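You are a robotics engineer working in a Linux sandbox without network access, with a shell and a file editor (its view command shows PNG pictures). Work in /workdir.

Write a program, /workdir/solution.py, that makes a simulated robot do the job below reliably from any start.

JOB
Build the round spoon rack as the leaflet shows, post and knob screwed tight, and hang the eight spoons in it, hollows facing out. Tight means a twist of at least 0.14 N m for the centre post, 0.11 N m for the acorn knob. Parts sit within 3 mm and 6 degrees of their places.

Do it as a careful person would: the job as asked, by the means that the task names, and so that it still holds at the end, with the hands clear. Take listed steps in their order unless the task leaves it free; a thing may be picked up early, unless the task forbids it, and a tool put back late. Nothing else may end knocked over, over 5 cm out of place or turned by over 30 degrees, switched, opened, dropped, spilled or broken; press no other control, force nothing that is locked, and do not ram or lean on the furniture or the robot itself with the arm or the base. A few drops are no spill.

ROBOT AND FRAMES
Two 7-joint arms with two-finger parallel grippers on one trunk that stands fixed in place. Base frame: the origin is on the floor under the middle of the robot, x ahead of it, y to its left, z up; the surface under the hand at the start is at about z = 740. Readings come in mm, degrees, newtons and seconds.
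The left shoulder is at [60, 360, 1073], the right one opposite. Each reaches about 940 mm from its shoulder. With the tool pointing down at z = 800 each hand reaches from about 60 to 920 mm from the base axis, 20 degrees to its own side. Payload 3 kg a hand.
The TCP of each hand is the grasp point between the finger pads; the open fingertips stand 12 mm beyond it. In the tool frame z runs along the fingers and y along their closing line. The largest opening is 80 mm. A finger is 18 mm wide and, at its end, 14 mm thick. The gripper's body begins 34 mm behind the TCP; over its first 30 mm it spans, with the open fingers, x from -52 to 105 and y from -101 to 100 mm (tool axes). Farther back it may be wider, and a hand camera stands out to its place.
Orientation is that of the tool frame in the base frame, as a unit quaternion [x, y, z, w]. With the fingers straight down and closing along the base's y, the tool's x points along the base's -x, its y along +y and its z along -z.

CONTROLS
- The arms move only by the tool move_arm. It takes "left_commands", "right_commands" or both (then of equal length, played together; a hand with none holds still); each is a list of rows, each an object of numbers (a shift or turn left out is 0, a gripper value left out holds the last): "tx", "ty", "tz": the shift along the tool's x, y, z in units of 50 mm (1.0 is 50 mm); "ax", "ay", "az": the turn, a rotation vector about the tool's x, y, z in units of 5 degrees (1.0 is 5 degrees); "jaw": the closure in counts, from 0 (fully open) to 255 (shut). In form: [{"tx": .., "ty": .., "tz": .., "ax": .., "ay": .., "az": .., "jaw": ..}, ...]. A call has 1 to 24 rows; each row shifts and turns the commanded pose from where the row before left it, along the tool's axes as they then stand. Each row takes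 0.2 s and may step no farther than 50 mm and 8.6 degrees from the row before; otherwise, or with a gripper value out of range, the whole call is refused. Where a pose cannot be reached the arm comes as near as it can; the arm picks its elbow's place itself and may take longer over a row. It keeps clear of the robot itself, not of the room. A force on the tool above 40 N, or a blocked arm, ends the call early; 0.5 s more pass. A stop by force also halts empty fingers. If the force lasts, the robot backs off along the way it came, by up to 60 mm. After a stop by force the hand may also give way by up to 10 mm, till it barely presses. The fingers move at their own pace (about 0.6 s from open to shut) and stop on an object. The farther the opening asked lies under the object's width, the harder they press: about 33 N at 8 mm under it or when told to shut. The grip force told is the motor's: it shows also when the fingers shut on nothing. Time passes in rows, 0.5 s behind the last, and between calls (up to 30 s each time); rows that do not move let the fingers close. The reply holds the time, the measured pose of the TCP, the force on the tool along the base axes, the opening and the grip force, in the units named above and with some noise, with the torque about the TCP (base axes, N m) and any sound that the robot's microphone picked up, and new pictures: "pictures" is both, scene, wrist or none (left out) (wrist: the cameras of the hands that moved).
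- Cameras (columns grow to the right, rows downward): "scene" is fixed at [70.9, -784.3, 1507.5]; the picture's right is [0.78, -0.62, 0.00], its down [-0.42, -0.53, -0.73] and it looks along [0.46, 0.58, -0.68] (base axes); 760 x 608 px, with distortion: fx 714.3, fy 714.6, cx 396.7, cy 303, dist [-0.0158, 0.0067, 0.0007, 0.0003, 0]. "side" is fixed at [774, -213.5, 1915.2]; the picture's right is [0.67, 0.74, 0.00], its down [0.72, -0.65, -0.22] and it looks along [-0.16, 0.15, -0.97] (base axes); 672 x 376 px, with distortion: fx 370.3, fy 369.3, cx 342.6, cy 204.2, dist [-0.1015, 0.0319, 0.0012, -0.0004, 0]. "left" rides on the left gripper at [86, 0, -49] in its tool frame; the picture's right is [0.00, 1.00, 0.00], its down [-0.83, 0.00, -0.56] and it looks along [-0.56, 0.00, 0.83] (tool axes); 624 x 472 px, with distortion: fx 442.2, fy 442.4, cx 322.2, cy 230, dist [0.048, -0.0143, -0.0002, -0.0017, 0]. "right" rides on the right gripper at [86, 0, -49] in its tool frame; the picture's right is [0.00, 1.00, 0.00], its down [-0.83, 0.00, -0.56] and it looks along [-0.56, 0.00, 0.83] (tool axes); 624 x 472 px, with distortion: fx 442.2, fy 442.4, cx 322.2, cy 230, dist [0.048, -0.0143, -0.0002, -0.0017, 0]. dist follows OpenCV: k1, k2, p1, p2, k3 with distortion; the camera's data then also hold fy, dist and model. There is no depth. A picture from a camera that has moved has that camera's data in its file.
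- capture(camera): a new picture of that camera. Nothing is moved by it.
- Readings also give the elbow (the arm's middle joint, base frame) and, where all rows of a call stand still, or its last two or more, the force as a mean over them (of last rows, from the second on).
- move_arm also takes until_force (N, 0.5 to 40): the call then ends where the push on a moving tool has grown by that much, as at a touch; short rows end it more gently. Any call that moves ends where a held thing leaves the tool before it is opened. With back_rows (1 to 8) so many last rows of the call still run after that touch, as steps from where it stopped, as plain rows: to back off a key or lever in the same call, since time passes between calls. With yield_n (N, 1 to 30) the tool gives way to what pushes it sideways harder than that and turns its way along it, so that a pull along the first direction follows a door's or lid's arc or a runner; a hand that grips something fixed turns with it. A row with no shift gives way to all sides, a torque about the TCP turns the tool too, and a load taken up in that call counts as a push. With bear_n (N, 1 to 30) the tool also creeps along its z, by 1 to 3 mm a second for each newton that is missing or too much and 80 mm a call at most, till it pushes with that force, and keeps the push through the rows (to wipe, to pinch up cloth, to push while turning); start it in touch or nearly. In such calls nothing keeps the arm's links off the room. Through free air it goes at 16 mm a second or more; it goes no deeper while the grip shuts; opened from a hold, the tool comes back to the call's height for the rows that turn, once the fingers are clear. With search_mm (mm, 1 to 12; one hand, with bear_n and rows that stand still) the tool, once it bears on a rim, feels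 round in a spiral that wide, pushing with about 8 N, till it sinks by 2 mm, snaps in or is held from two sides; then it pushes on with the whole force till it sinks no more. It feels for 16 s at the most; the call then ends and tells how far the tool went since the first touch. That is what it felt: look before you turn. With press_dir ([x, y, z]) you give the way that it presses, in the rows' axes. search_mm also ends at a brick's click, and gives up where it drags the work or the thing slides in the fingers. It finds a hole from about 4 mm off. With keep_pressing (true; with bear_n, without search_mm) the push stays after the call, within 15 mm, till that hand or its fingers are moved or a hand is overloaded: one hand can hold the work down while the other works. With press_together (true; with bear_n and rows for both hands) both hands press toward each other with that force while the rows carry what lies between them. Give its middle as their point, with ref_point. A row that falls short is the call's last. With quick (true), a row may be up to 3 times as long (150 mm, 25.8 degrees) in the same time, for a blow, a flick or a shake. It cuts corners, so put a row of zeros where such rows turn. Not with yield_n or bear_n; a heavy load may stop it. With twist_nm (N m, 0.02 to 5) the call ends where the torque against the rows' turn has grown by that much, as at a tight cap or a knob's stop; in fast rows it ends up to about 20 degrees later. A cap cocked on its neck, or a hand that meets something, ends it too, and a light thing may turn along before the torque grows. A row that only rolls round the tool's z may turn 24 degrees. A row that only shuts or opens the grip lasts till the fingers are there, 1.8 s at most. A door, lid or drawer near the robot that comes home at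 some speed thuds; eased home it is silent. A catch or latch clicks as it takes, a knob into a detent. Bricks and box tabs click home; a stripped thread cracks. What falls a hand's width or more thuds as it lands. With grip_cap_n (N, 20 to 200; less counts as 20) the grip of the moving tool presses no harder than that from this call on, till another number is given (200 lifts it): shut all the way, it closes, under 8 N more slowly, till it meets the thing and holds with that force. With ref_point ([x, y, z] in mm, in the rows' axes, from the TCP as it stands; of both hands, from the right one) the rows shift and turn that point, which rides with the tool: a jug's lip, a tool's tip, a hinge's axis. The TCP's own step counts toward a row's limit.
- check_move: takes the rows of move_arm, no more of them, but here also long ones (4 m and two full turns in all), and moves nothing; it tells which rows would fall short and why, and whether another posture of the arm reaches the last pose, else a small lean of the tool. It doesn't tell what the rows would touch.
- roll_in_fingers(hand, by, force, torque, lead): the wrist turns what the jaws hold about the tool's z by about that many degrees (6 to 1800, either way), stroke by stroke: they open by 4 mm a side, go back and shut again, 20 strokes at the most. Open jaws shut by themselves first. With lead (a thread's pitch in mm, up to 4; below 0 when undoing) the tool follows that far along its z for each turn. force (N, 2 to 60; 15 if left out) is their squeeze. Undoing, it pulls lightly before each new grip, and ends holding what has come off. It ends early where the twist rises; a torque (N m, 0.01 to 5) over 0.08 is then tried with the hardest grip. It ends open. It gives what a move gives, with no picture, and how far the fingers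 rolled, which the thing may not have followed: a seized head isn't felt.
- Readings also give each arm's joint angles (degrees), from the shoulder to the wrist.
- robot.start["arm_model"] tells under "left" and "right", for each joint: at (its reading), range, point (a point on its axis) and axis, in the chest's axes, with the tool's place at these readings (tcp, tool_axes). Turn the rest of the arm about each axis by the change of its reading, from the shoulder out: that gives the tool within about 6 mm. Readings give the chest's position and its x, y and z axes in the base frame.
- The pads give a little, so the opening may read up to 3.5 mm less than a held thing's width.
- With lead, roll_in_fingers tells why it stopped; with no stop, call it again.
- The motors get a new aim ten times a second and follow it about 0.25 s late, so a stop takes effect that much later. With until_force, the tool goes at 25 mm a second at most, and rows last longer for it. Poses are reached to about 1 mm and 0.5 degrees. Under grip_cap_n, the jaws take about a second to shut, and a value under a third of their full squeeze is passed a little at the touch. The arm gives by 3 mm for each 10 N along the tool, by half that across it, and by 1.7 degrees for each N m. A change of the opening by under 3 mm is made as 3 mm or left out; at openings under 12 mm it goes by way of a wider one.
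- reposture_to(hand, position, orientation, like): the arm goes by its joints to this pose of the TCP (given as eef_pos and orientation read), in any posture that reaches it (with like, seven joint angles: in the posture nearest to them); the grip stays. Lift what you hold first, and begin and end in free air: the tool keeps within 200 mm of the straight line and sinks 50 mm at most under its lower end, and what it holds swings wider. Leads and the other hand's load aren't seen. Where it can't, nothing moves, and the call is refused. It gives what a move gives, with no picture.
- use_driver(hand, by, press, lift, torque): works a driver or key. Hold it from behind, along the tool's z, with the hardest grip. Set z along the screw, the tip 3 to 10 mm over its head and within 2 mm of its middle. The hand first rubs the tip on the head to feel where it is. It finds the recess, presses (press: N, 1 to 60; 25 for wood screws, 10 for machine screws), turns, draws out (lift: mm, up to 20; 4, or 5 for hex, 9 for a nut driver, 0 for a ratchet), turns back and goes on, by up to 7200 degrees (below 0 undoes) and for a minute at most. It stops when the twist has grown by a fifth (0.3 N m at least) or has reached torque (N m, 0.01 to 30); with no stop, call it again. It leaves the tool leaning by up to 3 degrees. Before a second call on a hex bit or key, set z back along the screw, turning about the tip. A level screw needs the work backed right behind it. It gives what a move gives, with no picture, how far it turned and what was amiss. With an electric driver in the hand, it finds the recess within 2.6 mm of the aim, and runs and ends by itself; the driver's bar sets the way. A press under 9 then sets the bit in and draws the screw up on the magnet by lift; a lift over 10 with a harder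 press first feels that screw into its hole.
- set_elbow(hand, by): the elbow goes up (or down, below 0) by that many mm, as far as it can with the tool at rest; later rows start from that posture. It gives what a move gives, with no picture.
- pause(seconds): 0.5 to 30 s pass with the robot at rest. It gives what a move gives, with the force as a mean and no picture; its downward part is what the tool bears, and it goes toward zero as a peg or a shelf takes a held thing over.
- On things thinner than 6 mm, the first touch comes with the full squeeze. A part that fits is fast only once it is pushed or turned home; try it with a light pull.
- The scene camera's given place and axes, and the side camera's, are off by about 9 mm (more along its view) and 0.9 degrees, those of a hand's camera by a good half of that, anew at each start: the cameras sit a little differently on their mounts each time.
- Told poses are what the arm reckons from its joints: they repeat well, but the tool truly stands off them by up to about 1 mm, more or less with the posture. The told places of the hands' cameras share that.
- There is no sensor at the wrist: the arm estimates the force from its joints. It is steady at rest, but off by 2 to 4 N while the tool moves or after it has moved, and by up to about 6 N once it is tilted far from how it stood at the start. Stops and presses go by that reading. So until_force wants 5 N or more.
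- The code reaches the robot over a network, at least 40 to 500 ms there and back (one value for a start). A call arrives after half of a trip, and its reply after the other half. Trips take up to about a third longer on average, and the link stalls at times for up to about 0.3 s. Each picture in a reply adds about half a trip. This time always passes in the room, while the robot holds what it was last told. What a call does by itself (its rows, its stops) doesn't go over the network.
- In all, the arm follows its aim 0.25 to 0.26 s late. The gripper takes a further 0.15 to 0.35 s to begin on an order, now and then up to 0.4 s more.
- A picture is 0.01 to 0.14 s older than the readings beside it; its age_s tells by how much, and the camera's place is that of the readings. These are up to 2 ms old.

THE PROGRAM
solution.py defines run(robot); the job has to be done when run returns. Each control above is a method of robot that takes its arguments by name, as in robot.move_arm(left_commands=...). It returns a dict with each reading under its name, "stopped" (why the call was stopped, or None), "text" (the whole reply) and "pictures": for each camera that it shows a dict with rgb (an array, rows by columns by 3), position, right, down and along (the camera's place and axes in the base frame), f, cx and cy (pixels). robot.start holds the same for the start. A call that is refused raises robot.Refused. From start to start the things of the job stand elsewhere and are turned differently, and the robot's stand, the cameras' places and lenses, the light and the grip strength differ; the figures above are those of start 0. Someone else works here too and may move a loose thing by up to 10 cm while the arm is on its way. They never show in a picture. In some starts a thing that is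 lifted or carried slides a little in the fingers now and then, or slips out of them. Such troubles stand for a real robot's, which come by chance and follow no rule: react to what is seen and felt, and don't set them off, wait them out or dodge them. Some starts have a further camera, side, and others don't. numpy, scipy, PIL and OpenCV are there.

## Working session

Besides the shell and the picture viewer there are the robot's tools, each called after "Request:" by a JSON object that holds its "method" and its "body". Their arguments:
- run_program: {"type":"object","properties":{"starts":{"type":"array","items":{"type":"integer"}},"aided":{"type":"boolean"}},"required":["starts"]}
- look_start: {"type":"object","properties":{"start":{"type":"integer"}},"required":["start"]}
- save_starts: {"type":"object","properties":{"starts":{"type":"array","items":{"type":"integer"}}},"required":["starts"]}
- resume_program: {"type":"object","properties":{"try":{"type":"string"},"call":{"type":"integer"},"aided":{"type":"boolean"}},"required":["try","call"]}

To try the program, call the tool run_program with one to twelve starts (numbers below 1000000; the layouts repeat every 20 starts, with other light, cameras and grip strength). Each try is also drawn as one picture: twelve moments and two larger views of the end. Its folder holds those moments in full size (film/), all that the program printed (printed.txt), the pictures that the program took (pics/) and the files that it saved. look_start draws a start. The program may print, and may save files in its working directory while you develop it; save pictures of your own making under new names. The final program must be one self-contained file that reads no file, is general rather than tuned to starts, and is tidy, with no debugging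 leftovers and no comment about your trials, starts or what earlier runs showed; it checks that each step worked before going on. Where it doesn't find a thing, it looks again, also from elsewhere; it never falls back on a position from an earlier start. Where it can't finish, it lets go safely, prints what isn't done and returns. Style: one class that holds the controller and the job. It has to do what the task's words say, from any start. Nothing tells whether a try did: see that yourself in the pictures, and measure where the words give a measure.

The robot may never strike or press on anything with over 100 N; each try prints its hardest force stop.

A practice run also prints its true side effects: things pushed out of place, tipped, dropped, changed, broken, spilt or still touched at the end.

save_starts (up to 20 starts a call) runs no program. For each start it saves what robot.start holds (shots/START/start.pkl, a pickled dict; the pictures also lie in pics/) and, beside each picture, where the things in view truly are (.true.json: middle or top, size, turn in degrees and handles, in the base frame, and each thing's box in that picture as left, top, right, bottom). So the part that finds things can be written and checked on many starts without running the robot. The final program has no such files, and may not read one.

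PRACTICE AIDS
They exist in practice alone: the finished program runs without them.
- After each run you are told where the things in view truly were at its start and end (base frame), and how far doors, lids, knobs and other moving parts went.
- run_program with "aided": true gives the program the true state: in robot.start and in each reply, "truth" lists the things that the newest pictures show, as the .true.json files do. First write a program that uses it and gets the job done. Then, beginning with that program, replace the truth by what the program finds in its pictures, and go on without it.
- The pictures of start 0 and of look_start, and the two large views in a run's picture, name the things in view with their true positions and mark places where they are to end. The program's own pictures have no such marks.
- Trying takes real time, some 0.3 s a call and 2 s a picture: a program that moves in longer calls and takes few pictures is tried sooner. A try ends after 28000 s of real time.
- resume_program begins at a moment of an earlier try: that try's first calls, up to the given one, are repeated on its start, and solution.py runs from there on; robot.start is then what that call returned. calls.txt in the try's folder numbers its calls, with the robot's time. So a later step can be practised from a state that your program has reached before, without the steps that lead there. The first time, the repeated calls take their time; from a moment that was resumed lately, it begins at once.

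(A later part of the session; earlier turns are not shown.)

```bash
cd /workdir && cat src/20_vision.py src/30_motion.py
```

```text
# ---------------------------------------------------------------- pictures

def ramp(value, low, high):
    return np.clip((value - low) / (high - low), 0, 1)


def table_colour(pictures):
    """The colour of the table top: the bluest large area of the pictures."""
    colours = np.concatenate([cv2.blur(p["rgb"], (5, 5))[::6, ::6].reshape(-1, 3) for p in pictures]) + 4.0
    blueness = colours[:, 2] / colours[:, 0]
    return np.median(colours[blueness > np.percentile(blueness, 60)], 0)


def place_camera(picture, mount):
    """The camera of a picture; mount (shift and turn in its own axes) corrects the told place."""
    axes = Rotation.from_matrix(np.array([picture["right"], picture["down"], picture["along"]]).T).as_matrix()
    matrix = np.array([[picture["f"], 0, picture["cx"]], [0, picture["fy"], picture["cy"]], [0, 0, 1]])
    return Record(picture=picture, matrix=matrix, dist=np.array(picture["dist"], float),
                  position=picture["position"] + axes @ mount[:3], axes=axes @ turn(mount[3:], 1))


def read_view(picture, mount, table):
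    """A camera with its picture's colours, taken against the table's, down to the fingertips."""
    view = place_camera(picture, mount)
    told = place_camera(picture, np.zeros(6))
    tool = told.axes @ np.array([Y, -X, Z]) @ turn(Y, PLUMB)
    rows = int(project(view, told.position + tool @ ([9, 0, 12] - LENS))[1]) - 6
    colour = ((cv2.GaussianBlur(picture["rgb"].astype(np.float32), (0, 0), 0.8) + 4) / table)[:rows]
    bare = colour[..., 0] < 1.17 * colour[..., 2]
    if bare.mean() > 0.15:
        colour /= np.median(colour[bare][::7], 0)
    red, green, blue = np.log(colour).transpose(2, 0, 1)
    wood, hue = ramp(red - blue, 0.5, 0.7), red - 2 * green + blue
    view.colour = colour.astype(np.float32)
    view.shades = {name: shade.astype(np.float32) for name, shade in dict(
        wood=wood, red=wood * ramp(hue, 0.02, 0.1), pale=wood * ramp(hue, 0.15, 0.05) * ramp(red, -0.15, 0.15),
        table=ramp(red - blue, 0.3, 0.15), solid=ramp(red - blue, 0.15, 0.3)).items()}
    return view


def project(view, points):
    local = (points - view.position) @ view.axes
    x, y = np.moveaxis(local[..., :2] / np.maximum(local[..., 2:], 1), -1, 0)
    k1, k2, p1, p2, _ = view.dist
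    r2 = np.minimum(x * x + y * y, 2)
    swell = 1 + k1 * r2 + k2 * r2 * r2
    bent = np.stack([x * swell + 2 * p1 * x * y + p2 * (r2 + 2 * x * x),
                     y * swell + 2 * p2 * x * y + p1 * (r2 + 2 * y * y)], -1)
    return bent * np.diag(view.matrix)[:2] + view.matrix[:2, 2]


def on_level(view, pixels, height):
    """Where the rays through pixels meet a level plane."""
    if not len(pixels):
        return np.zeros((0, 3))
    flat = cv2.undistortPoints(np.array(pixels, float).reshape(-1, 1, 2), view.matrix, view.dist)[:, 0]
    rays = np.c_[flat, np.ones(len(flat))] @ view.axes.T
    return view.position + rays * ((height - view.position[2]) / rays[:, 2:])


def pixels_per_mm(view, points):
    return view.matrix[0, 0] / np.maximum((points - view.position) @ view.axes[:, 2], 30)


def in_sight(view, pixels, margin=3):
    return np.all((pixels >= margin) & (pixels < np.array(view.colour.shape[1::-1]) - margin), -1)


def sample(image, pixels):
    grid = np.float32(pixels).reshape(len(pixels), -1, 2)
    values = cv2.remap(image, grid, None, cv2.INTER_LINEAR, borderMode=cv2.BORDER_REPLICATE)
    return values.reshape(pixels.shape[:-1] + image.shape[2:])


def disc(radius):
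    return cv2.getStructuringElement(cv2.MORPH_ELLIPSE, (2 * int(radius) + 1,) * 2)


# ---------------------------------------------------------------- finding parts

def level_maps(views, height, middle, reach, cell):
    """The shades as on a level plane, each cell from the view that sees it most steeply."""
    steps = [np.arange(-extent, extent + cell, cell) for extent in np.broadcast_to(reach, 2)]
    places = np.stack(np.broadcast_arrays(middle[0] + steps[0][:, None], middle[1] + steps[1], height), -1)
    slant = np.full(places.shape[:2], 1.5)
    maps = {name: np.zeros(slant.shape, np.float32) for name in views[0].shades}
    for view in views:
        pixels = project(view, places)
        own = length((places - view.position)[..., :2]) / abs(view.position[2] - height)
        better = in_sight(view, pixels) & (own < slant)
        slant[better] = own[better]
        for name, shade in view.shades.items():
            maps[name][better] = sample(shade, pixels)[better]
    return places, maps


def candidates(shape, views, rests, middle, reach):
    """Poses around the middle in which the part's shadow from above matches the views, best first."""
    cell = 2.0 if shape.radius < 20 else 3.0
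    level = placed(shape.middle, (rests[0][0] * Z, rests[0][1]))[2]
    size = int(max(length(((piece - shape.middle) @ rests[0][1].T)[:, :2]).max() for piece in shape.pieces) / cell) + 6
    places, maps = level_maps(views, level, middle, np.add(reach, size * cell), cell)
    own = maps[shape.shade]
    around = maps["table"] + 0.6 * np.maximum(maps["wood"] - own, 0)
    places, found = places[size:-size, size:-size], []
    best, chosen = np.zeros(places.shape[:2]), np.zeros(places.shape[:2], int)
    for number, (_, axes) in enumerate(rests):
        inside = np.zeros((2 * size + 1,) * 2, np.uint8)
        for piece in shape.pieces:
            corners = np.int32(16 * (((piece - shape.middle) @ axes.T)[:, 1::-1] / cell + size))
            cv2.fillConvexPoly(inside, cv2.convexHull(corners), 1, shift=4)
        band = cv2.dilate(inside, disc(3)) - inside
        inside -= cv2.erode(inside, disc(8))
        score = sum(cv2.matchTemplate(shade, np.float32(mask / mask.sum()), cv2.TM_CCORR)
                    for shade, mask in ((own, inside), (around, band))) - 1
        chosen[score > best] = number
        best = np.maximum(best, score)
    while best.max() > 0.25 and len(found) < shape.count + 6:
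        peak = np.unravel_index(best.argmax(), best.shape)
        axes = rests[chosen[peak]][1]
        found.append((places[peak] - axes @ shape.middle, axes))
        best[length(places - places[peak]) < min(2 * shape.radius, 100) + 4] = 0
    return found


def spots(view, mark, scale):
    """Pixels of the spots that look like a mark at so many pixels a mm."""
    sign, radius = mark[0], mark[1] * scale
    colour = cv2.GaussianBlur(view.colour, (0, 0), max(0.4, radius / 5))
    hue = sign * (colour @ np.float32([1, -2, 1])) / cv2.GaussianBlur(colour.mean(2), (0, 0), 2 * radius)
    lift = cv2.morphologyEx(hue, cv2.MORPH_TOPHAT, disc(1.7 * radius + 1))
    peak = cv2.dilate(lift, disc(2 * radius))
    mask = ndimage.binary_fill_holes((lift > 0.45 * peak) & (peak > 0.2))
    _, _, stats, centres = cv2.connectedComponentsWithStats(np.uint8(mask))
    wide, high, area = stats[:, 2:].T
    fitting = (area > 0.6 * radius ** 2) & (area < 9 * radius ** 2) & (area > 0.42 * wide * high)
    return centres[fitting & in_sight(view, centres, 1.3 * radius)]


def nail_pattern(shape, view, height, near, within):
    """The level pose of a wheel that most of the nails in a view agree on, or None."""
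    level = shape.marks[shape.marks[:, 2] == shape.marks[0, 2]]
    top = np.r_[near[:2], height + level[0, 2]]
    seen = on_level(view, spots(view, shape.mark, pixels_per_mm(view, top)), top[2])[:, :2]
    best = 5, None
    for heading in np.arange(0, 45, 1.5):
        votes = (seen[:, None] - (level @ turn(Z, heading).T)[:, :2]).reshape(-1, 2)
        votes = votes[length(votes - near[:2]) < within]
        if len(votes):
            backing = cKDTree(votes).query_ball_point(votes, 2.2, return_length=True)
            if backing.max() > best[0]:
                best = backing.max(), (np.r_[votes[backing.argmax()], height], turn(Z, heading))
    return best[1]


def mark_ties(shape, pose, view, gate):
    """Marks of the part, and the pixels of spots within the gate (mm) of where they should show."""
    points = placed(shape.marks, pose)
    pixels, scale = project(view, points), pixels_per_mm(view, points)
    shown = in_sight(view, pixels, 4) & ((view.position - points) @ pose[1][:, 2 if shape.mark is NAIL else 0] > 0)
    seen = spots(view, shape.mark, np.median(scale[shown])) if shown.any() else []
    if not len(seen):
        return np.zeros((0, 3)), np.zeros((0, 2))
    gaps = cdist(pixels, seen)
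    tied = shown & (gaps.min(1) < gate * scale + 0.5) & (gaps.argmin(0)[gaps.argmin(1)] == np.arange(len(pixels)))
    return shape.marks[tied], seen[gaps.argmin(1)[tied]]


def outline(shape, pose, view):
    """Points of the part that lie on its outline in a view, with their pixels and outward normals."""
    found, walls = [], []
    for piece in shape.pieces:
        pixels = project(view, placed(piece, pose))
        order = cv2.convexHull(np.float32(pixels), returnPoints=False)[:, 0]
        sides = np.roll(pixels[order], -1, 0) - pixels[order]
        normals = sides[:, ::-1] * [1, -1] / (length(sides)[:, None] + 1e-9)
        walls.append((normals, (normals * pixels[order]).sum(1)))
        ends = np.r_[0, np.cumsum(length(sides))]
        side, share = np.divmod(np.interp(np.arange(1, min(ends[-1], 6000), 3), ends, np.arange(len(ends))), 1)
        side, share = side.astype(int), share[:, None]
        found.append(np.c_[piece[order[side]] * (1 - share) + piece[np.roll(order, -1)[side]] * share, normals[side]])
    points, normals = np.hsplit(np.concatenate(found), [3])
    pixels = project(view, placed(points, pose))
    keep = in_sight(view, pixels, 5)
    for wall, offset in walls:
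        keep &= ((pixels + normals) @ wall.T > offset).any(1)
    return points[keep], pixels[keep], normals[keep]


def edge_ties(shape, pose, view, gate):
    """Outline points with their normals and the pixel of the part's edge within the gate (mm) of each."""
    points, pixels, normals = outline(shape, pose, view)
    if not len(points):
        return points, normals, pixels, np.zeros(0)
    reach = max(2.5, gate * np.median(pixels_per_mm(view, placed(points, pose))))
    steps = np.arange(-reach - 2, reach + 2.1, 0.5)
    across = pixels[:, None] + normals[:, None] * steps[:, None]
    colour, shade = sample(view.colour, across), sample(view.shades[shape.shade], across)
    change = (colour[:, 5:-3] - colour[:, 3:-5]) / colour.mean((1, 2), keepdims=True)
    change = length(change - 0.7 * change.mean(2, keepdims=True))
    likely = change * (0.2 + shade[:, :-8]) * (1.2 - shade[:, 8:]) / (1 + (steps[4:-4] / reach) ** 2)
    best = steps[4:-4][likely.argmax(1)]
    weight = (change * (np.abs(steps[4:-4] - best[:, None]) < 1.6)) ** 2 + 1e-12
    offset = (weight * steps[4:-4]).sum(1) / weight.sum(1)
    return points, normals, pixels + normals * offset[:, None], ramp(likely.max(1), 0.01, 0.05)


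def adjust(misses, change, scale, trust=1.0):
    """Robust least squares for unknowns that are each expected within about 1 of zero."""
    for _ in range(4):
        miss = misses(change)
        gain = (np.array([misses(change + step) for step in 1e-3 * np.eye(len(change))]) - miss) * 1e3
        weighed = gain * trust / (1 + (miss / scale) ** 2)
        change = change - np.linalg.solve(weighed @ gain.T + 0.2 * np.eye(len(change)), weighed @ miss + 0.2 * change)
    return change


def nudged(pose, change, frame):
    """The pose after a shift along the frame's axes and a turn about them."""
    swing = turn(frame[1] @ change[3:], 1)
    return frame[0] + frame[1] @ change[:3] + swing @ (pose[0] - frame[0]), swing @ pose[1]


def fit(shape, pose, views, play, frame=None, gate=4.0):
    """Moves a pose till the part's marks and outline lie on those in the views.

    play tells how far it may be off, as shifts and turns in the frame. Gives the pose, the number
    of marks that were met and the share of the outline that was.
    """
    def misses(change):
        at = nudged(pose, change * play, frame)
        return np.concatenate(
            [(project(view, placed(points, at)) - pixels).ravel() for view, points, pixels in marks] +
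            [((project(view, placed(points, at)) - pixels) * normals).sum(1)
             for view, points, normals, pixels, _ in lines])

    frame, change = frame or (placed(shape.middle, pose), np.eye(3)), np.zeros(6)
    for width in (gate, gate / 2, min(gate / 2, 1.5), 1.0):
        now = nudged(pose, change * play, frame)
        marks = [(view, *mark_ties(shape, now, view, width)) for view in views]
        lines = [(view, *edge_ties(shape, now, view, width)) for view in views if shape.mark is not NAIL]
        count = 2 * sum(len(tie[1]) for tie in marks)
        sure = np.concatenate([line[4] for line in lines] + [[]])
        scale = np.mean([pixels_per_mm(view, placed(shape.middle, now)) for view in views])
        trust = np.r_[np.ones(count), sure * 25 * len(views) / (len(sure) + 50)]
        change = adjust(misses, change, 0.5 + 0.25 * width * scale, trust)
    miss = np.abs(misses(change))
    return Record(pose=nudged(pose, change * play, frame), marks=(length(miss[:count].reshape(-1, 2)) < 2).sum(),
                  outline=(sure * (miss[count:] < 0.8 + 0.3 * scale)).sum() / (len(sure) + 5))


def convincing(shape, match, nails=6):
    return match.marks >= nails if shape.mark is NAIL else match.outline > 0.5


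def hole_darkness(shape, pose, view):
    """How much less red a wheel is at the places of its holes than between them."""
    spokes = ring(50, 16, 22.5)[:, None] + ring(1.5, 6) + shape.marks[0, 2] * Z
    red = sample(view.colour[..., 0], project(view, placed(spokes, pose))).mean(1)
    return 1 - np.median(red[::2]) / np.median(red[1::2])


def match_on_table(shape, pose, view, slack=0.0):
    """Fits a part that rests on the table near a pose; slack is how far the camera may be off."""
    if shape.mark is NAIL:
        pose = nail_pattern(shape, view, pose[0][2], pose[0], 25) or pose
        matches = [fit(shape, (pose[0], pose[1] @ turn(Z, half)), [view], [3, 3, slack, 0, 0, 3]) for half in (0, 22.5)]
        return max(matches, key=lambda match: match.marks + 3 * hole_darkness(shape, match.pose, view))
    if shape is not SPOON:
        return fit(shape, pose, [view], [6, 6, slack, 0, 0, 10 * (shape is BLOCK or not is_upright(pose))], gate=6)
    matches = [fit(shape, (pose[0], pose[1] @ turn(Z, roll)), [view], [6, 6, 8, 2, 2, 5], gate=5) for roll in (0, 180)]
    match = max(matches, key=lambda match: match.marks + match.outline + 0.3 * (match.pose[1][2, 0] < 0))
    place, axes = placed(70 * Z, match.pose), match.pose[1]
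    if slack or abs(place[2] - TRAY) > 6 or axes[2, 0] < 0.99 or abs(axes[2, 2]) > 0.06:
        return match
    axes = turn(Z, heading_of(axes[:, 2])) @ SPOON.rests[0][0][1]
    place = on_level(view, project(view, place), TRAY)[0]
    return fit(shape, (place - 70 * axes[:, 2], axes), [view], [3, 3, 0, 0, 0, 2], gate=2)


def best_view(views, point):
    return min(views, key=lambda view: length(project(view, point) - np.divide(view.colour.shape[1::-1], 2)))


def recognise(shape, poses, views, slack=0.0):
    """Of guessed poses on the table, those that the views bear out, made exact, best first."""
    matches = [match_on_table(shape, pose, best_view(views, placed(shape.middle, pose)), slack) for pose in poses]
    found = []
    for match in sorted(matches, key=lambda match: -match.marks - match.outline):
        gaps = [length(placed(shape.middle, match.pose) - placed(shape.middle, other)) for other in found]
        if convincing(shape, match) and min(gaps, default=np.inf) > 1.6 * shape.radius:
            found.append(match.pose)
    return found


def alike(shape, pose, other):
    """A wheel's pose turned by whole steps till it is most like the other."""
    steps = np.round(heading_of((pose[1].T @ other[1])[:, 0]) / 45) if shape.mark is NAIL else 0
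    return pose[0], pose[1] @ turn(Z, 45 * steps)


def calibrate(shape, poses, sightings, play):
    """The camera's mount from pictures of marks. A sighting is a view and the poses as they seem in it."""
    ties = [(view.picture, number, *mark_ties(shape, pose, view, 1.5))
            for view, seeming in sightings for number, pose in enumerate(seeming) if pose]
    plays = np.array([[5, 5, 12, 1, 1, 1]] + [play] * len(poses))

    def misses(change):
        mount, *nudges = change.reshape(-1, 6) * plays
        moved = [nudged(pose, nudge, (placed(shape.middle, pose), np.eye(3))) for pose, nudge in zip(poses, nudges)]
        return np.concatenate([(project(place_camera(picture, mount), placed(points, moved[number])) - pixels).ravel()
                               for picture, number, points, pixels in ties] + [[0]])

    change = np.zeros(plays.size)
    for scale in (30, 4, 1):
        change = adjust(misses, change, scale)
    miss = np.abs(misses(change))
    return Record(mount=change[:6] * plays[0], met=(miss < 1.5).sum() // 2, share=(miss < 1.5).mean())


class Trouble(Exception):
    """A step did not work."""


class OutOfReach(Trouble):
    """A hand cannot get to where it is needed."""


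class RackBuilder:
    """The controller of both arms and the job."""

    def __init__(self, robot):
        self.robot = robot
        self.now = robot.start
        self.arm = {hand: read_arm(robot.start, hand) for hand in HANDS}
        self.aim = {hand: self.pose(hand) for hand in HANDS}
        self.mount = {hand: np.zeros(6) for hand in HANDS}
        self.table = {}
        self.held = {hand: None for hand in HANDS}
        self.loose = {shape.name: [] for shape in KINDS}
        self.built = []
        self.rack = None
        self.leaflet = []
        self.ground = None
        self.stale = False
        self.calibrated = False
        self.driven = {}
        self.tight = []
        self.spun = 0.0
        self.random = np.random.default_rng(0)

    # ------------------------------------------------------------ readings and plain moves

    def pose(self, hand):
        return np.array(self.now[hand + "_eef_pos"]), Rotation.from_quat(self.now[hand + "_orientation"]).as_matrix()

    def posture(self, hand):
        return np.array(self.now[hand + "_joint angles"])

    def width(self, hand):
        return self.now[hand + "_width"]

    def force(self, hand):
        return np.array(self.now[hand + "_contact_force"])

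    def send(self, hand, rows, **options):
        """Plays rows on one hand and tells whether they ran to their end."""
        for first in range(0, len(rows), 24):
            self.now = self.robot.move_arm(**{hand + "_commands": rows[first:first + 24]}, **options)
            if self.now["stopped"]:
                break
        return not self.now["stopped"]

    def move(self, hand, position=None, axes=None, step=45.0, rest=0, **options):
        """Moves the tool in a straight line, step mm a row, and tells whether it got through."""
        start, start_axes = self.aim[hand]
        position = start if position is None else np.array(position, float)
        axes = start_axes if axes is None else axes
        swing = Rotation.from_matrix(start_axes.T @ axes).as_rotvec(degrees=True)
        count = max(1, int(np.ceil(max(length(position - start) / step, length(swing) / 8))))
        steps = [np.r_[(position - start) @ start_axes @ turn(swing, row / count), swing] / count for row in range(count)]
        through = self.send(hand, rows_of(steps) + [{}] * rest, **options)
        self.keep_aim(hand, position, axes)
        self.check_hold(hand)
        return through

    def check_hold(self, hand):
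        held = self.held[hand]
        if held and self.width(hand) < held.width - 5:
            self.held[hand], self.stale = None, True
            raise Trouble(f"the {held.shape.name} slipped out of the {hand} hand")

    def keep_aim(self, hand, position, axes):
        """Takes the pose as the commanded one, but the measured pose if the hand did not get there."""
        true_position, true_axes = self.pose(hand)
        askew = np.degrees(Rotation.from_matrix(axes.T @ true_axes).magnitude())
        missed = self.now["stopped"] or length(true_position - position) > 16 or askew > 3
        self.aim[hand] = (true_position, true_axes) if missed else (position, axes)

    def shift(self, hand, offset, **options):
        return self.move(hand, self.aim[hand][0] + offset, **options)

    def roll(self, hand, degrees, step=20.0, lead=0.0):
        """Turns the tool about its fingers, clockwise when they point down; it advances by lead in each turn."""
        position, axes = self.aim[hand]
        count, advance = int(np.ceil(abs(degrees) / step)), lead * degrees / 360
        through = self.send(hand, rows_of([np.r_[advance * Z, degrees * Z] / count] * count))
        self.keep_aim(hand, position + advance * axes[:, 2], axes @ turn(Z, degrees))
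        if not through:
            raise Trouble(f"the {hand} hand was stopped while it turned")

    def home_in(self, hand, point, target, axes, heights):
        """Brings a point of the tool frame down over the target, working off what the joints' friction leaves.

        Gives the position to command for the point to be at the target.
        """
        aim = target - axes @ point
        for height in heights:
            if not self.move(hand, aim + height * Z, axes, step=5, rest=1, until_force=14):
                raise Trouble(f"the {hand} hand met something on its way down")
            aim = aim + np.clip(target - placed(point, self.pose(hand)), -1.5, 1.5) * [1, 1, 0]
        return aim

    def lower(self, hand, goal, force):
        """Pushes down to the goal till it meets the force twice at one height, and eases off.

        Gives the way that is left.
        """
        height = np.inf
        for _ in range(5):
            through = self.move(hand, goal - force / STIFFNESS * Z, step=5, until_force=force)
            height, before = self.pose(hand)[0][2], height
            if through or before - height < 0.8 or height < goal[2] + 1:
                break
        self.move(hand, np.r_[goal[:2], height])
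        return self.pose(hand)[0][2] - goal[2]

    def jaws(self, hand, width):
        self.send(hand, [{"jaw": float(np.clip(255 * (1 - width / 80), 0, 255))}])
        return self.width(hand)

    # ------------------------------------------------------------ ways through the room

    def solids(self, but=()):
        """What stands on the table, but for the named kinds of loose parts and the rack."""
        things = [(shape, pose) for shape in KINDS if shape.name not in but for pose in self.loose[shape.name]]
        if "rack" not in but:
            things += [(shape, chained(self.rack, pose)) for shape, pose in self.built]
        return self.leaflet + [solid for shape, pose in things for solid in solids_of(shape, pose)]

    def carried(self, hand, opening=None):
        """Balls in the tool frame that cover the fingers and what they hold."""
        out = (self.width(hand) if opening is None else opening) / 2 + 7
        fingers = [(0, side * out, z, 9) for side in (-1, 1) for z in (3, -14, -30)]
        return fingers + (balls_of(self.held[hand].shape, self.held[hand].pose) if self.held[hand] else [])

    def clearance(self, hand, postures, extra=(), but=()):
        """The least gap in each posture to the table, the things on it, the trunk and the other arm."""
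        centres, radii = body_balls(self.arm[hand], postures, extra)
        gaps = np.minimum(centres[..., 2] - TABLE, distance_to(drum([-30, 0], 190, 0, 1800), centres))
        low = centres[..., 2] - radii < TABLE + 330
        for solid in self.solids(but):
            gaps[low] = np.minimum(gaps[low], distance_to(solid, centres[low]))
        other = OTHER[hand]
        if other not in but:
            (others,), other_radii = body_balls(self.arm[other], self.posture(other)[None],
                                                self.carried(other) if extra else ())
            apart = cdist(centres.reshape(-1, 3), others) - other_radii
            gaps = np.minimum(gaps, apart.min(1).reshape(gaps.shape))
        return (gaps - radii).min(1)

    def rate(self, hand, options, but=(), tries=10):
        """Ranks options (cost, poses) by how well the arm can pass through their poses in straight lines.

        The fingers and their load have to be clear only at the first pose. Gives (cost, number of the
        option, first posture) for each option that is in reach and clear.
        """
        arm, here = self.arm[hand], self.posture(hand)
        count = len(options) * tries
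        seeds = arm.at + self.random.normal(size=(count, 7)) * [30, 20, 40, 20, 50, 25, 0]
        seeds[:, 6] = self.random.uniform(arm.low[6], arm.high[6], count)
        seeds[::tries] = here
        postures = np.clip(seeds, arm.low, arm.high)
        cost = np.repeat([float(option[0]) for option in options], tries)
        for leg in range(len(options[0][1])):
            positions, axes = (np.repeat([option[1][leg][part] for option in options], tries, 0) for part in (0, 1))
            postures, miss = solve_postures(arm, positions, axes, postures, *((12,) if leg else (40, 0.5)))
            if not leg:
                first = postures
                cost += np.abs(first - here) @ JOINT_COST / 200 + (first[:, 2] / 60) ** 2
            room = np.minimum(postures - arm.low, arm.high - postures).min(1)
            gap = self.clearance(hand, postures, () if leg else self.carried(hand), but)
            cost += np.maximum(0, 25 - room) ** 2 / 100 + np.maximum(0, 30 - gap) ** 2 / (300 if leg else 100)
            cost[(miss > 1) | (room < 5) | (gap < 2)] = np.inf
        best = cost.reshape(-1, tries).argmin(1) + tries * np.arange(len(options))
        return sorted(((cost[i], i // tries, first[i]) for i in best if np.isfinite(cost[i])), key=lambda r: r[0])

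    def reach(self, hand, options, but=()):
        """Takes the hand to the first pose of the best option, whose number it gives."""
        for _ in range(2):
            for _, number, posture in self.rate(hand, options, but)[:4]:
                if self.travel(hand, posture, options[number][1][0]):
                    return number
        raise OutOfReach(f"the {hand} hand finds no way to {np.round(options[0][1][-1][0])}")

    def route(self, hand, goal):
        """Postures between which the joints can go straight from here to the goal, or None."""
        arm, here = self.arm[hand], self.posture(hand)
        carried = self.carried(hand)
        ends = np.minimum(25, self.clearance(hand, np.array([here, goal]), carried) - 2)

        def clear(a, b):
            way = np.linspace(a, b, int(np.abs(b - a).max() / 3) + 3)
            tcp = tool_poses(arm, np.r_[[here, goal], way])[0]
            gone = length(tcp[2:, None] - tcp[:2])
            return np.all(self.clearance(hand, way, carried) >= np.minimum(25, (ends + gone / 8).min(1)))

        def span(*stops):
            return length(np.diff([here, *stops, goal], axis=0) * JOINT_COST).sum()

        if clear(here, goal):
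            return [goal]
        count = 150
        around = here + (goal - here) * self.random.choice([0, 0.25, 0.5, 0.75, 1], (count, 1))
        positions, axes = tool_poses(arm, around)
        positions += self.random.uniform([-1, -0.6, 0], [0.3, 0.6, 1.2], (count, 3)) * self.random.uniform(40, 300, (count, 1))
        stops = solve_postures(arm, positions, axes, around, 12)[0]
        stops = np.clip(stops, arm.low + 6, arm.high - 6)
        stops = sorted(stops[self.clearance(hand, stops, carried) > 30], key=span)[:70]
        early, late = [], []
        for stop in stops:
            before, after = clear(here, stop), clear(stop, goal)
            if before and after:
                return [stop, goal]
            early += [stop] * bool(before)
            late += [stop] * bool(after)
        for a, b in sorted(product(early, late), key=lambda pair: span(*pair))[:150]:
            if clear(a, b):
                return [a, b, goal]
        return None

    def travel(self, hand, goal, pose):
        """Goes to a posture and its pose by a clear route, and tells whether it got there."""
        arm, stops = self.arm[hand], self.route(hand, goal)
        if stops is None:
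            return False
        while stops:
            here = self.posture(hand)
            positions, axes = tool_poses(arm, np.linspace(here, stops[0], 9))
            bulge = length(positions - np.linspace(positions[0], positions[-1], 9)).max()
            if bulge < 60 and positions[:, 2].min() > min(positions[[0, -1], 2]) - 30:
                position, orientation = pose if len(stops) == 1 else (positions[-1], axes[-1])
                try:
                    self.now = self.robot.reposture_to(
                        hand=hand, position=np.array(position, float).tolist(), like=stops[0].tolist(),
                        orientation=Rotation.from_matrix(orientation).as_quat().tolist())
                except self.robot.Refused:
                    if np.abs(stops[0] - here).max() < 20:
                        return False
                else:
                    self.keep_aim(hand, position, orientation)
                    self.check_hold(hand)
                    if self.now["stopped"]:
                        return False
                    stops.pop(0)
                    continue
            stops.insert(0, (here + stops[0]) / 2)
        return True

    def park(self, hand):
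        place = np.array([330, 560 if hand == LEFT else -560, 1150.0])
        if length(self.pose(hand)[0] - place) > 20:
            self.reach(hand, [(0, [(place, facing(0))])])
```

```bash
cd /workdir && cat src/40_look.py src/50_hands.py
```

```text
    # ------------------------------------------------------------ looking

    def picture(self, hand):
        return self.robot.capture(camera=hand)["pictures"][hand]

    def look(self, hand):
        return read_view(self.picture(hand), self.mount[hand], self.table[hand])

    def aim_camera(self, hand, target, distance, heading=None, lean=PLUMB):
        """Points the hand's camera at the target, as nearly in the wanted way as it can."""
        swings = (0, -30, 30, -60, 60, -90, 90) if heading is None else (0, -15, 15, -30, 30)
        self.reach(hand, [(abs(swing) / (60 if heading is None else 10) + abs(more_lean) / 8 + farther / 40,
                           [viewpoint(target, distance + farther, (heading or 0) + swing, lean + more_lean)])
                          for swing in swings for more_lean in (0, -12, -24) for farther in (0, 60, 120)])

    def sweep(self):
        """Pictures of the whole table, each with the hand that took it."""
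        pictures = []
        for hand, rows in ((LEFT, (350, 50)), (RIGHT, (-200, -520))):
            self.park(OTHER[hand])
            for y, xs in zip(rows, ((420, 750), (750, 420))):
                for x in xs:
                    self.aim_camera(hand, np.array([x, y, TABLE]), 490, heading=0)
                    pictures.append((hand, self.picture(hand)))
        return pictures

    def read_views(self, pictures):
        return [read_view(picture, self.mount[hand], self.table[hand]) for hand, picture in pictures]

    def mounted(self, shape):
        return [seat for other, seat in self.built if other is shape]

    def open_seats(self, shape):
        return [seat for seat in SEATS[shape.name] if all(length(seat[0] - full[0]) > 1 for full in self.mounted(shape))]

    def spot(self, shape, views, middle, reach, slack=0.0):
        """Finds the loose parts of one kind around the middle and notes them in place of what was noted there."""
        count = shape.count - len(self.mounted(shape)) - sum(bool(held) and held.shape is shape for held in self.held.values())
        taken = self.solids(but=(shape.name, "spindle") if shape is BLOCK else (shape.name,))
        poses = [pose for rests in shape.rests for pose in candidates(shape, views, rests, middle, reach)]
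        poses = [pose for pose in poses if all(
            distance_to(solid, placed(shape.middle, pose) + [0 * Z, 10 * Z]).min() > (14 if shape is SPINDLE else 3)
            for solid in taken)]
        stored = [(hole, np.eye(3)) for block in self.loose["block"] for hole in placed(BLOCK_HOLES, block)]
        found = recognise(shape, stored * (shape is SPINDLE), views)
        found = (found + recognise(shape, poses * (len(found) < count), views, slack))[:count]
        unseen = [pose for pose in self.loose[shape.name]
                  if np.any(np.abs(placed(shape.middle, pose) - middle)[:2] > np.subtract(reach, 10))
                  and all(length(pose[0] - other[0]) > 20 for other in found)]
        self.loose[shape.name] = (found + unseen)[:count]
        return found

    def take_stock(self, views):
        """Notes the loose parts and the free ground that views of the whole table show."""
        self.loose = {shape.name: [] for shape in KINDS}
        for shape in KINDS:
            if len(self.mounted(shape)) < shape.count:
                self.spot(shape, views, WORKSPACE, EXTENT)
        places, maps = level_maps(views, TABLE, WORKSPACE, EXTENT, 4)
        self.ground = places, 4 * ndimage.distance_transform_edt(ndimage.binary_closing(maps["table"] > 0.5))

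    def survey(self):
        """Calibrates both hand cameras and notes what lies on the table."""
        pictures = self.sweep()
        self.table = {hand: table_colour([picture for taker, picture in pictures if taker == hand]) for hand in HANDS}
        views = self.read_views(pictures)
        self.take_stock(views)
        for edge, axes in candidates(LEAFLET_EDGE, views, *LEAFLET_EDGE.rests, [800, -100], [220, 380])[:1]:
            leaning = axes @ turn(Y, 30)
            self.leaflet = [box(edge + 150 * leaning[:, 2], [8, 235, 160], leaning)]
        self.calibrate_camera(RIGHT, WHEEL, [8, 8, 0.5, 0.1, 0.1, 3])
        self.calibrate_camera(LEFT, SPOON, [8, 8, 6, 1, 1, 3])
        self.take_stock(self.read_views(pictures))
        self.calibrated = True

    def calibrate_camera(self, hand, shape, play):
        """Works out the camera's mount from views of the marks on parts of one kind."""
        self.park(OTHER[hand])
        for _ in range(3):
            self.search(shape, hand, slack=8)
            poses = sorted(self.loose[shape.name], key=lambda pose: pose[0][0])[:4]
            target = np.mean([placed(shape.marks.mean(0), pose) for pose in poses], 0)
            sightings = []
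            for distance, heading, lean in ((280, 0, PLUMB), (210, 60, 20), (220, 0, 0), (210, -70, 20), (170, 0, 28)):
                try:
                    self.aim_camera(hand, target, distance, heading, lean)
                except OutOfReach:
                    continue
                view = self.look(hand)
                matches = [match_on_table(shape, pose, view, slack=10) for pose in poses]
                sightings.append((view, [alike(shape, match.pose, pose) if match.marks >= 4 else None
                                         for match, pose in zip(matches, poses)]))
            result = calibrate(shape, poses, sightings, play)
            if result.met >= 36 and result.share > 0.85:
                self.mount[hand] = result.mount
                return
        raise Trouble(f"the {hand} camera could not be calibrated")

    def search(self, shape, hand, near=None, slack=0.0, anywhere=False):
        """Looks for a kind of part from above where it was last seen, then all over the table."""
        known = self.loose[shape.name]
        if near is None and known:
            near = placed(shape.middle, known[0])
        if near is not None and not anywhere:
            for looker in (hand, OTHER[hand]):
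                try:
                    self.park(OTHER[looker])
                    self.aim_camera(looker, np.r_[near[:2], TABLE], 360)
                except OutOfReach:
                    continue
                views = [self.look(looker)]
                if shape is SPINDLE:
                    self.spot(BLOCK, views, near, 170)
                if self.spot(shape, views, near, 130, slack):
                    return
                break
        self.take_stock(self.read_views(self.sweep()))
        if not self.loose[shape.name]:
            raise Trouble(f"no {shape.name} is to be seen")

    def see_load(self, hand, view):
        """Measures how the held part sits in the fingers."""
        held, tool = self.held[hand], self.pose(hand)
        pivot, best = chained(tool, (held.pivot, np.eye(3))), None
        for slide, pitch in product((0, 5, -5, 11), (0, 4, -4, 9, -9)):
            guess = nudged(chained(tool, held.taken), np.r_[-slide * tool[1][2], 0, pitch, 0], pivot)
            match = fit(held.shape, guess, [view], LOAD_PLAY, pivot)
            match.worth = match.outline + match.marks / 10 - (abs(slide) + abs(pitch)) / 200
            best = match if best is None or match.worth > best.worth else best
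            if best.worth > {"spindle": 0.8, "spoon": 1.05}.get(held.shape.name, 0.45):
                break
        if convincing(held.shape, best, nails=4):
            held.pose = relative(tool, best.pose)
        return best

    def see_rack(self, view, turns=(0,), guess=None):
        """Measures where the mounted wheel is, which may have been turned clockwise by about one of the angles."""
        def off(axes, other):
            return heading_of(other[:, 0] @ axes)

        place, axes = guess or self.rack
        shape = CAGE if self.mounted(CROWN) else WHEEL
        matches = [fit(shape, (place, axes @ turn(Z, -angle)), [view], [3, 3, 0.3, 0, 0, 2]) for angle in turns]
        matches = [match for match, angle in zip(matches, turns)
                   if match.marks >= 4 and abs(off(match.pose[1], axes) - angle) < 5]
        if not matches:
            return False
        place, axes = max(matches, key=lambda match: match.marks - abs(wrapped(off(match.pose[1], self.rack[1]), 45)) / 30).pose
        found = alike(WHEEL, (np.r_[place[:2], TABLE + WHEEL_HEIGHT], axes), self.rack)
        self.spun += off(found[1], self.rack[1])
        self.rack = found
        return True

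    def find_rack(self):
        """Looks for the rack from above, or at a slant under its crown, and gives the view."""
        shape, lean, more = (CAGE, 15, 90) if self.mounted(CROWN) else (WHEEL, PLUMB, 0)
        self.park(LEFT)
        for distance, heading in ((250 + more, None), (400, 40), (400, -40)):
            self.aim_camera(RIGHT, self.rack[0], distance, heading, lean)
            view = self.look(RIGHT)
            guess = nail_pattern(shape, view, self.rack[0][2], self.rack[0], 150)
            if guess and self.see_rack(view, (0, 22.5), guess):
                return view
        raise Trouble("the wheel is not to be seen on its foot")

    def check_rack(self):
        """Measures the rack's place from where the right hand is, and gives the view."""
        view = self.look(RIGHT)
        if not self.see_rack(view, (0, 4, -4)):
            self.shift(RIGHT, 50 * Z, step=15)
            self.find_rack()
            raise Trouble("the rack is not where it was")
        return view

    # ------------------------------------------------------------ taking, passing and setting down

    def close_on(self, hand, shape, pose, along, width, spare=1.5):
        """Shuts the jaws on a part, which they centre between them, and checks that they hold it."""
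        found = self.jaws(hand, 0)
        if not width - 7 < found < width + spare:
            self.jaws(hand, max(found, width) + 14)
            raise Trouble(f"the {hand} hand missed the {shape.name}")
        inside = relative(self.pose(hand), pose)
        pivot = placed(along * Z, inside)
        inside = inside[0] - pivot[1] * Y, inside[1]
        self.held[hand] = Record(shape=shape, pose=inside, taken=inside, pivot=pivot * [1, 0, 1], width=found, rest=pose)

    def let_go(self, hand, lift, spare=14):
        self.held[hand], width = None, self.held[hand].width
        self.jaws(hand, width + spare)
        self.shift(hand, lift * Z, step=15)

    def grips(self, pose, leans=(0, -12, 10, -24), skews=(0,)):
        """The ways (cost, tool axes) to take a part from the table; more lean leaves no room to pass it on."""
        if is_upright(pose):
            headings = wrapped(heading_of(pose[1][:, 0]) + np.arange(22.5, 360, 45))
            return [(abs(heading) / 90, facing(heading)) for heading in headings]
        return [(abs(lean) / 6 + abs(roll) / 5 + abs(wrapped(skew, 180)) / 8, turn(toward(heading), roll) @ facing(heading, lean))
                for skew in skews for heading in [heading_of(pose[1][:, 2]) + skew] for lean in leans for roll in (0, 12, -12)]

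    def grasp(self, hand, shape, pose, grips, askew=False):
        """Takes a loose part from the table and lifts it. A part that is taken askew turns as the jaws shut."""
        along, width = shape.upper if is_upright(pose) else shape.lower
        hover = shape.height - along + 55 if is_upright(pose) else 85
        along = shape.middle[2] if askew else along

        def grip_point(pose):
            point = placed(along * Z, pose)
            return point if is_upright(pose) else np.r_[point[:2], max(point[2] + 2.5, TABLE + 13.5)]

        self.jaws(hand, width + (11 if width < 20 else 18) + 18 * askew)
        swings = range(0, 91, 15) if shape.name in THREADS and is_upright(pose) else (0,)
        options = [(cost, [(grip_point(pose) + hover * Z, axes)] + [(grip_point(pose), turn(Z, swing) @ axes) for swing in swings])
                   for cost, axes in grips]
        axes = grips[self.reach(hand, options)][1]
        match = match_on_table(shape, pose, self.look(hand))
        if not convincing(shape, match):
            self.shift(hand, 60 * Z)
            self.search(shape, hand, placed(shape.middle, pose))
            raise Trouble(f"the {shape.name} is not where it was")
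        self.loose[shape.name] = [match.pose if other is pose else other for other in self.loose[shape.name]]
        axes = turn(Z, wrapped(heading_of((match.pose[1] @ pose[1].T)[:, 0]), 45)) @ axes
        pose, point = match.pose, grip_point(match.pose)
        self.move(hand, point + (hover - 30) * Z, axes, step=20)
        self.home_in(hand, np.zeros(3), point, axes, (14, 6, 0))
        if askew:
            skew = wrapped(heading_of(axes[:, 1]) + 90 - heading_of(pose[1][:, 2]), 180)
            pose = nudged(pose, np.r_[0 * Z, skew * Z], (point, np.eye(3)))
        self.close_on(hand, shape, pose, along, width, 14 if askew else 1.5)
        if swings[-1]:
            centred, self.held[hand] = chained(self.pose(hand), self.held[hand].pose), None
            self.jaws(hand, width + 18)
            self.roll(hand, -swings[-1])
            self.close_on(hand, shape, centred, along, width)
        self.loose[shape.name] = [other for other in self.loose[shape.name] if other is not match.pose]
        self.shift(hand, 30 * Z, step=10)
        self.shift(hand, (75 if shape is SPINDLE else 35) * Z, step=25)

    def tool_for(self, hand, target, heading):
        """The tool pose, as near the heading as the part allows, that holds it upright at the target."""
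        held = self.held[hand]
        wanted = heading_of((target[1].T @ facing(heading) @ held.pose[1])[:, 0])
        axes = target[1] @ turn(Z, held.shape.step * np.round(wanted / held.shape.step)) @ held.pose[1].T
        return target[0] - axes @ held.pose[0], axes

    def free_spots(self, radius, near):
        """Well spread places (cost, spot) on the bare table with that much room, and with room for the hand."""
        places, room = self.ground
        places = places[::3, ::3][room[::3, ::3] > radius]
        cramp = np.zeros(len(places))
        for solid in self.solids():
            cramp = np.maximum(cramp, (125 - distance_to(solid, places + 80 * Z)) * (solid.centre[2] > TABLE + 30))
            cramp[distance_to(solid, places + (solid.centre[2] - TABLE) * Z) < radius] = np.inf
        axis = (self.rack or self.loose["foot"][0])[0]
        cost = length((places - near)[:, :2]) / 150 + cramp / 12 + np.maximum(0, 230 - length((places - axis)[:, :2])) / 12
        spots = []
        while np.isfinite(cost).any() and len(spots) < 12:
            spots.append((cost.min(), places[cost.argmin()]))
            cost[length(places - spots[-1][1]) < 45] = np.inf
        return spots

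    def put_down(self, hand, near, rests):
        """Lays the held part on a free spot in one of the ways (cost, height, axes) and notes it there."""
        held = self.held[hand]
        shape = held.shape
        options, poses = [], []
        for remoteness, spot in self.free_spots(max(shape.radius + 15, 30 + shape.height / 3), near):
            for cost, height, axes in rests:
                poses.append((np.r_[(spot - axes @ (shape.height / 2 * Z))[:2], height], axes))
                tool = axes @ held.pose[1].T
                down = poses[-1][0] - tool @ held.pose[0]
                options.append((cost + remoteness, [(down + 70 * Z, tool), (down, tool)]))
        if not options:
            raise Trouble("the table has no free spot")
        number = self.reach(hand, options)
        down = options[number][1][1][0]
        self.move(hand, down + 22 * Z, step=20)
        if self.lower(hand, down, 6) > 8:
            raise Trouble(f"the {shape.name} met something on the table")
        self.loose[shape.name].insert(0, poses[number])
        self.let_go(hand, shape.height + 10 if is_upright(poses[number]) else 60, spare=20)

    def set_down(self, hand):
        """Sets the held part on the table: as it lay, or upright, or at a slant if it is too slim to stand."""
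        held, level = self.held[hand], (0 * Z, np.eye(3))
        place, axes = held.rest
        near = place if held.shape.mark is NAIL else np.array([self.table_edge() + 110, -100, TABLE])
        headings = range(-135, 181, 45)
        if not is_upright(held.rest):
            self.put_down(hand, np.array([480, 60, TABLE]), [
                (abs(heading + 30) / 60, min(place[2], TABLE + max(11, held.width / 2 + 2)), turn(Z, heading - heading_of(axes[:, 2])) @ axes)
                for heading in range(-120, 61, 30)])
        elif held.shape.shade == "pale":
            slant = np.degrees(np.arccos(50 / held.shape.upper[0]))
            self.put_down(hand, near, [(0, TABLE + 2, facing(heading, slant) @ held.pose[1]) for heading in headings])
            self.stale = True
        else:
            self.put_down(hand, near, [(abs(heading) / 90, TABLE, self.tool_for(hand, level, heading)[1] @ held.pose[1])
                                       for heading in headings])

    def bring_near(self, shape, pose):
        """Moves a lying part to where the left hand can take it the right way round."""
        ways = [(False, (0, 180)), (True, np.add.outer((0, 180), (0, 22, -22, 42, -42)).ravel())]
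        for (askew, skews), hand in product(ways[:1 if shape is SPOON else 2], (RIGHT, LEFT)):
            try:
                self.park(OTHER[hand])
                self.grasp(hand, shape, pose, self.grips(pose, (0, 15, -15, 30, -30), skews), askew)
            except OutOfReach:
                continue
            return self.set_down(hand)
        raise OutOfReach(f"no hand can get at the {shape.name}")

    def present(self):
        """Holds the left hand's part upright where the right one can take it; gives the right hand's ways to it."""
        held = self.held[LEFT]
        places, room = self.ground
        options, takes = [], []
        for x, y, z in product((400, 480, 560, 640), (0, 100, 200, 300), (915, 960)):
            if room.flat[length(places[..., :2] - [x, y]).argmin()] == 0 and x < self.table_edge() + 70:
                continue
            for heading in (-130, -105, -80):
                axes = facing(heading, -90)
                part_axes = turn(Z, heading_of((axes @ held.pose[1])[:, 0]))
                axes = part_axes @ held.pose[1].T
                place = np.array([x, y, z])
                options.append(((z - 915) / 30, [(place, axes), (place - 90 * axes[:, 2], axes)]))
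                takes.append((heading, chained((place, axes), held.pose)))
        best = self.rate(LEFT, options, but=(RIGHT,), tries=5)[:24]
        if best:
            both = self.rate(RIGHT, [(cost, self.takes(held.shape, *takes[number])[0][1]) for cost, number, _ in best],
                             but=(LEFT,))
            for _, rank, _ in both[:4]:
                _, number, posture = best[rank]
                if self.travel(LEFT, posture, options[number][1][0]):
                    return takes[number][0]
        raise OutOfReach(f"the hands find no place to pass the {held.shape.name}")

    def table_edge(self):
        places, room = self.ground
        return places[..., 0][room > 30].min() - 30

    def takes(self, shape, heading, pose):
        """The right hand's ways (cost, poses) to take a part from above that the left one points toward the heading."""
        along = max(shape.upper[0], shape.lower[0] + 27)
        point, up = placed(along * Z, pose), pose[1][:, 2]
        backs = [(0, pose[1][:, 0])] if shape is SPOON else [
            (abs(swing) / 20, unit(np.cross(np.cross(up, toward(heading + swing)), up))) for swing in (0, 25, -25, 50, -50)]
        return [(cost, [(point + (shape.height - along + 50) * up, axes), (point, axes)])
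                for cost, back in backs for axes in [np.array([back, np.cross(back, up), -up]).T]]

    def hand_over(self):
        """Passes a part that the left hand took lying to the right hand, upright."""
        shape = self.held[LEFT].shape
        self.park(RIGHT)
        self.jaws(RIGHT, shape.upper[1] + 20)
        heading = self.present()
        if shape is SPOON:
            self.see_load(LEFT, self.look(LEFT))
        held = self.held[LEFT]
        pose = chained(self.pose(LEFT), held.pose)
        options = self.takes(shape, heading, pose)
        point, axes = options[self.reach(RIGHT, options)][1][1]
        self.move(RIGHT, point - (shape.height - shape.upper[0] + 20) * axes[:, 2], step=20)
        self.home_in(RIGHT, np.zeros(3), point, axes, (10, 0))
        self.close_on(RIGHT, shape, pose, (point - pose[0]) @ pose[1][:, 2], shape.upper[1])
        self.held[LEFT] = None
        self.jaws(LEFT, held.width + 22)
        self.shift(LEFT, -90 * self.aim[LEFT][1][:, 2], step=25)
        self.park(LEFT)

    def next_part(self, shape):
        """The pose of the loose part of a kind that is to be taken next."""
        if self.stale or not self.loose[shape.name]:
            self.stale = False
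            self.search(shape, RIGHT, anywhere=True)
        return min(self.loose[shape.name], key=lambda pose: pose[0][0] + pose[0][1] / 10 + pose[0][2] * 20)

    def fetch(self, shape):
        """Gets a part upright into the right hand, however it rests."""
        if self.held[RIGHT] and self.held[RIGHT].shape is not shape:
            self.set_down(RIGHT)
        for may_move in (True, False):
            if not any(self.held.values()):
                pose = self.next_part(shape)
                hand = RIGHT if is_upright(pose) else LEFT
                self.park(OTHER[hand])
                try:
                    self.grasp(hand, shape, pose, self.grips(pose))
                except OutOfReach:
                    if hand == RIGHT or not may_move:
                        raise
                    self.bring_near(shape, pose)
        if self.held[LEFT]:
            self.hand_over()

    def upend(self, shape):
        """Sees to it that the post or the knob stands on the table."""
        in_hand = any(held and held.shape is shape for held in self.held.values())
        if in_hand or not is_upright(self.next_part(shape)):
            self.fetch(shape)
            self.set_down(RIGHT)
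```

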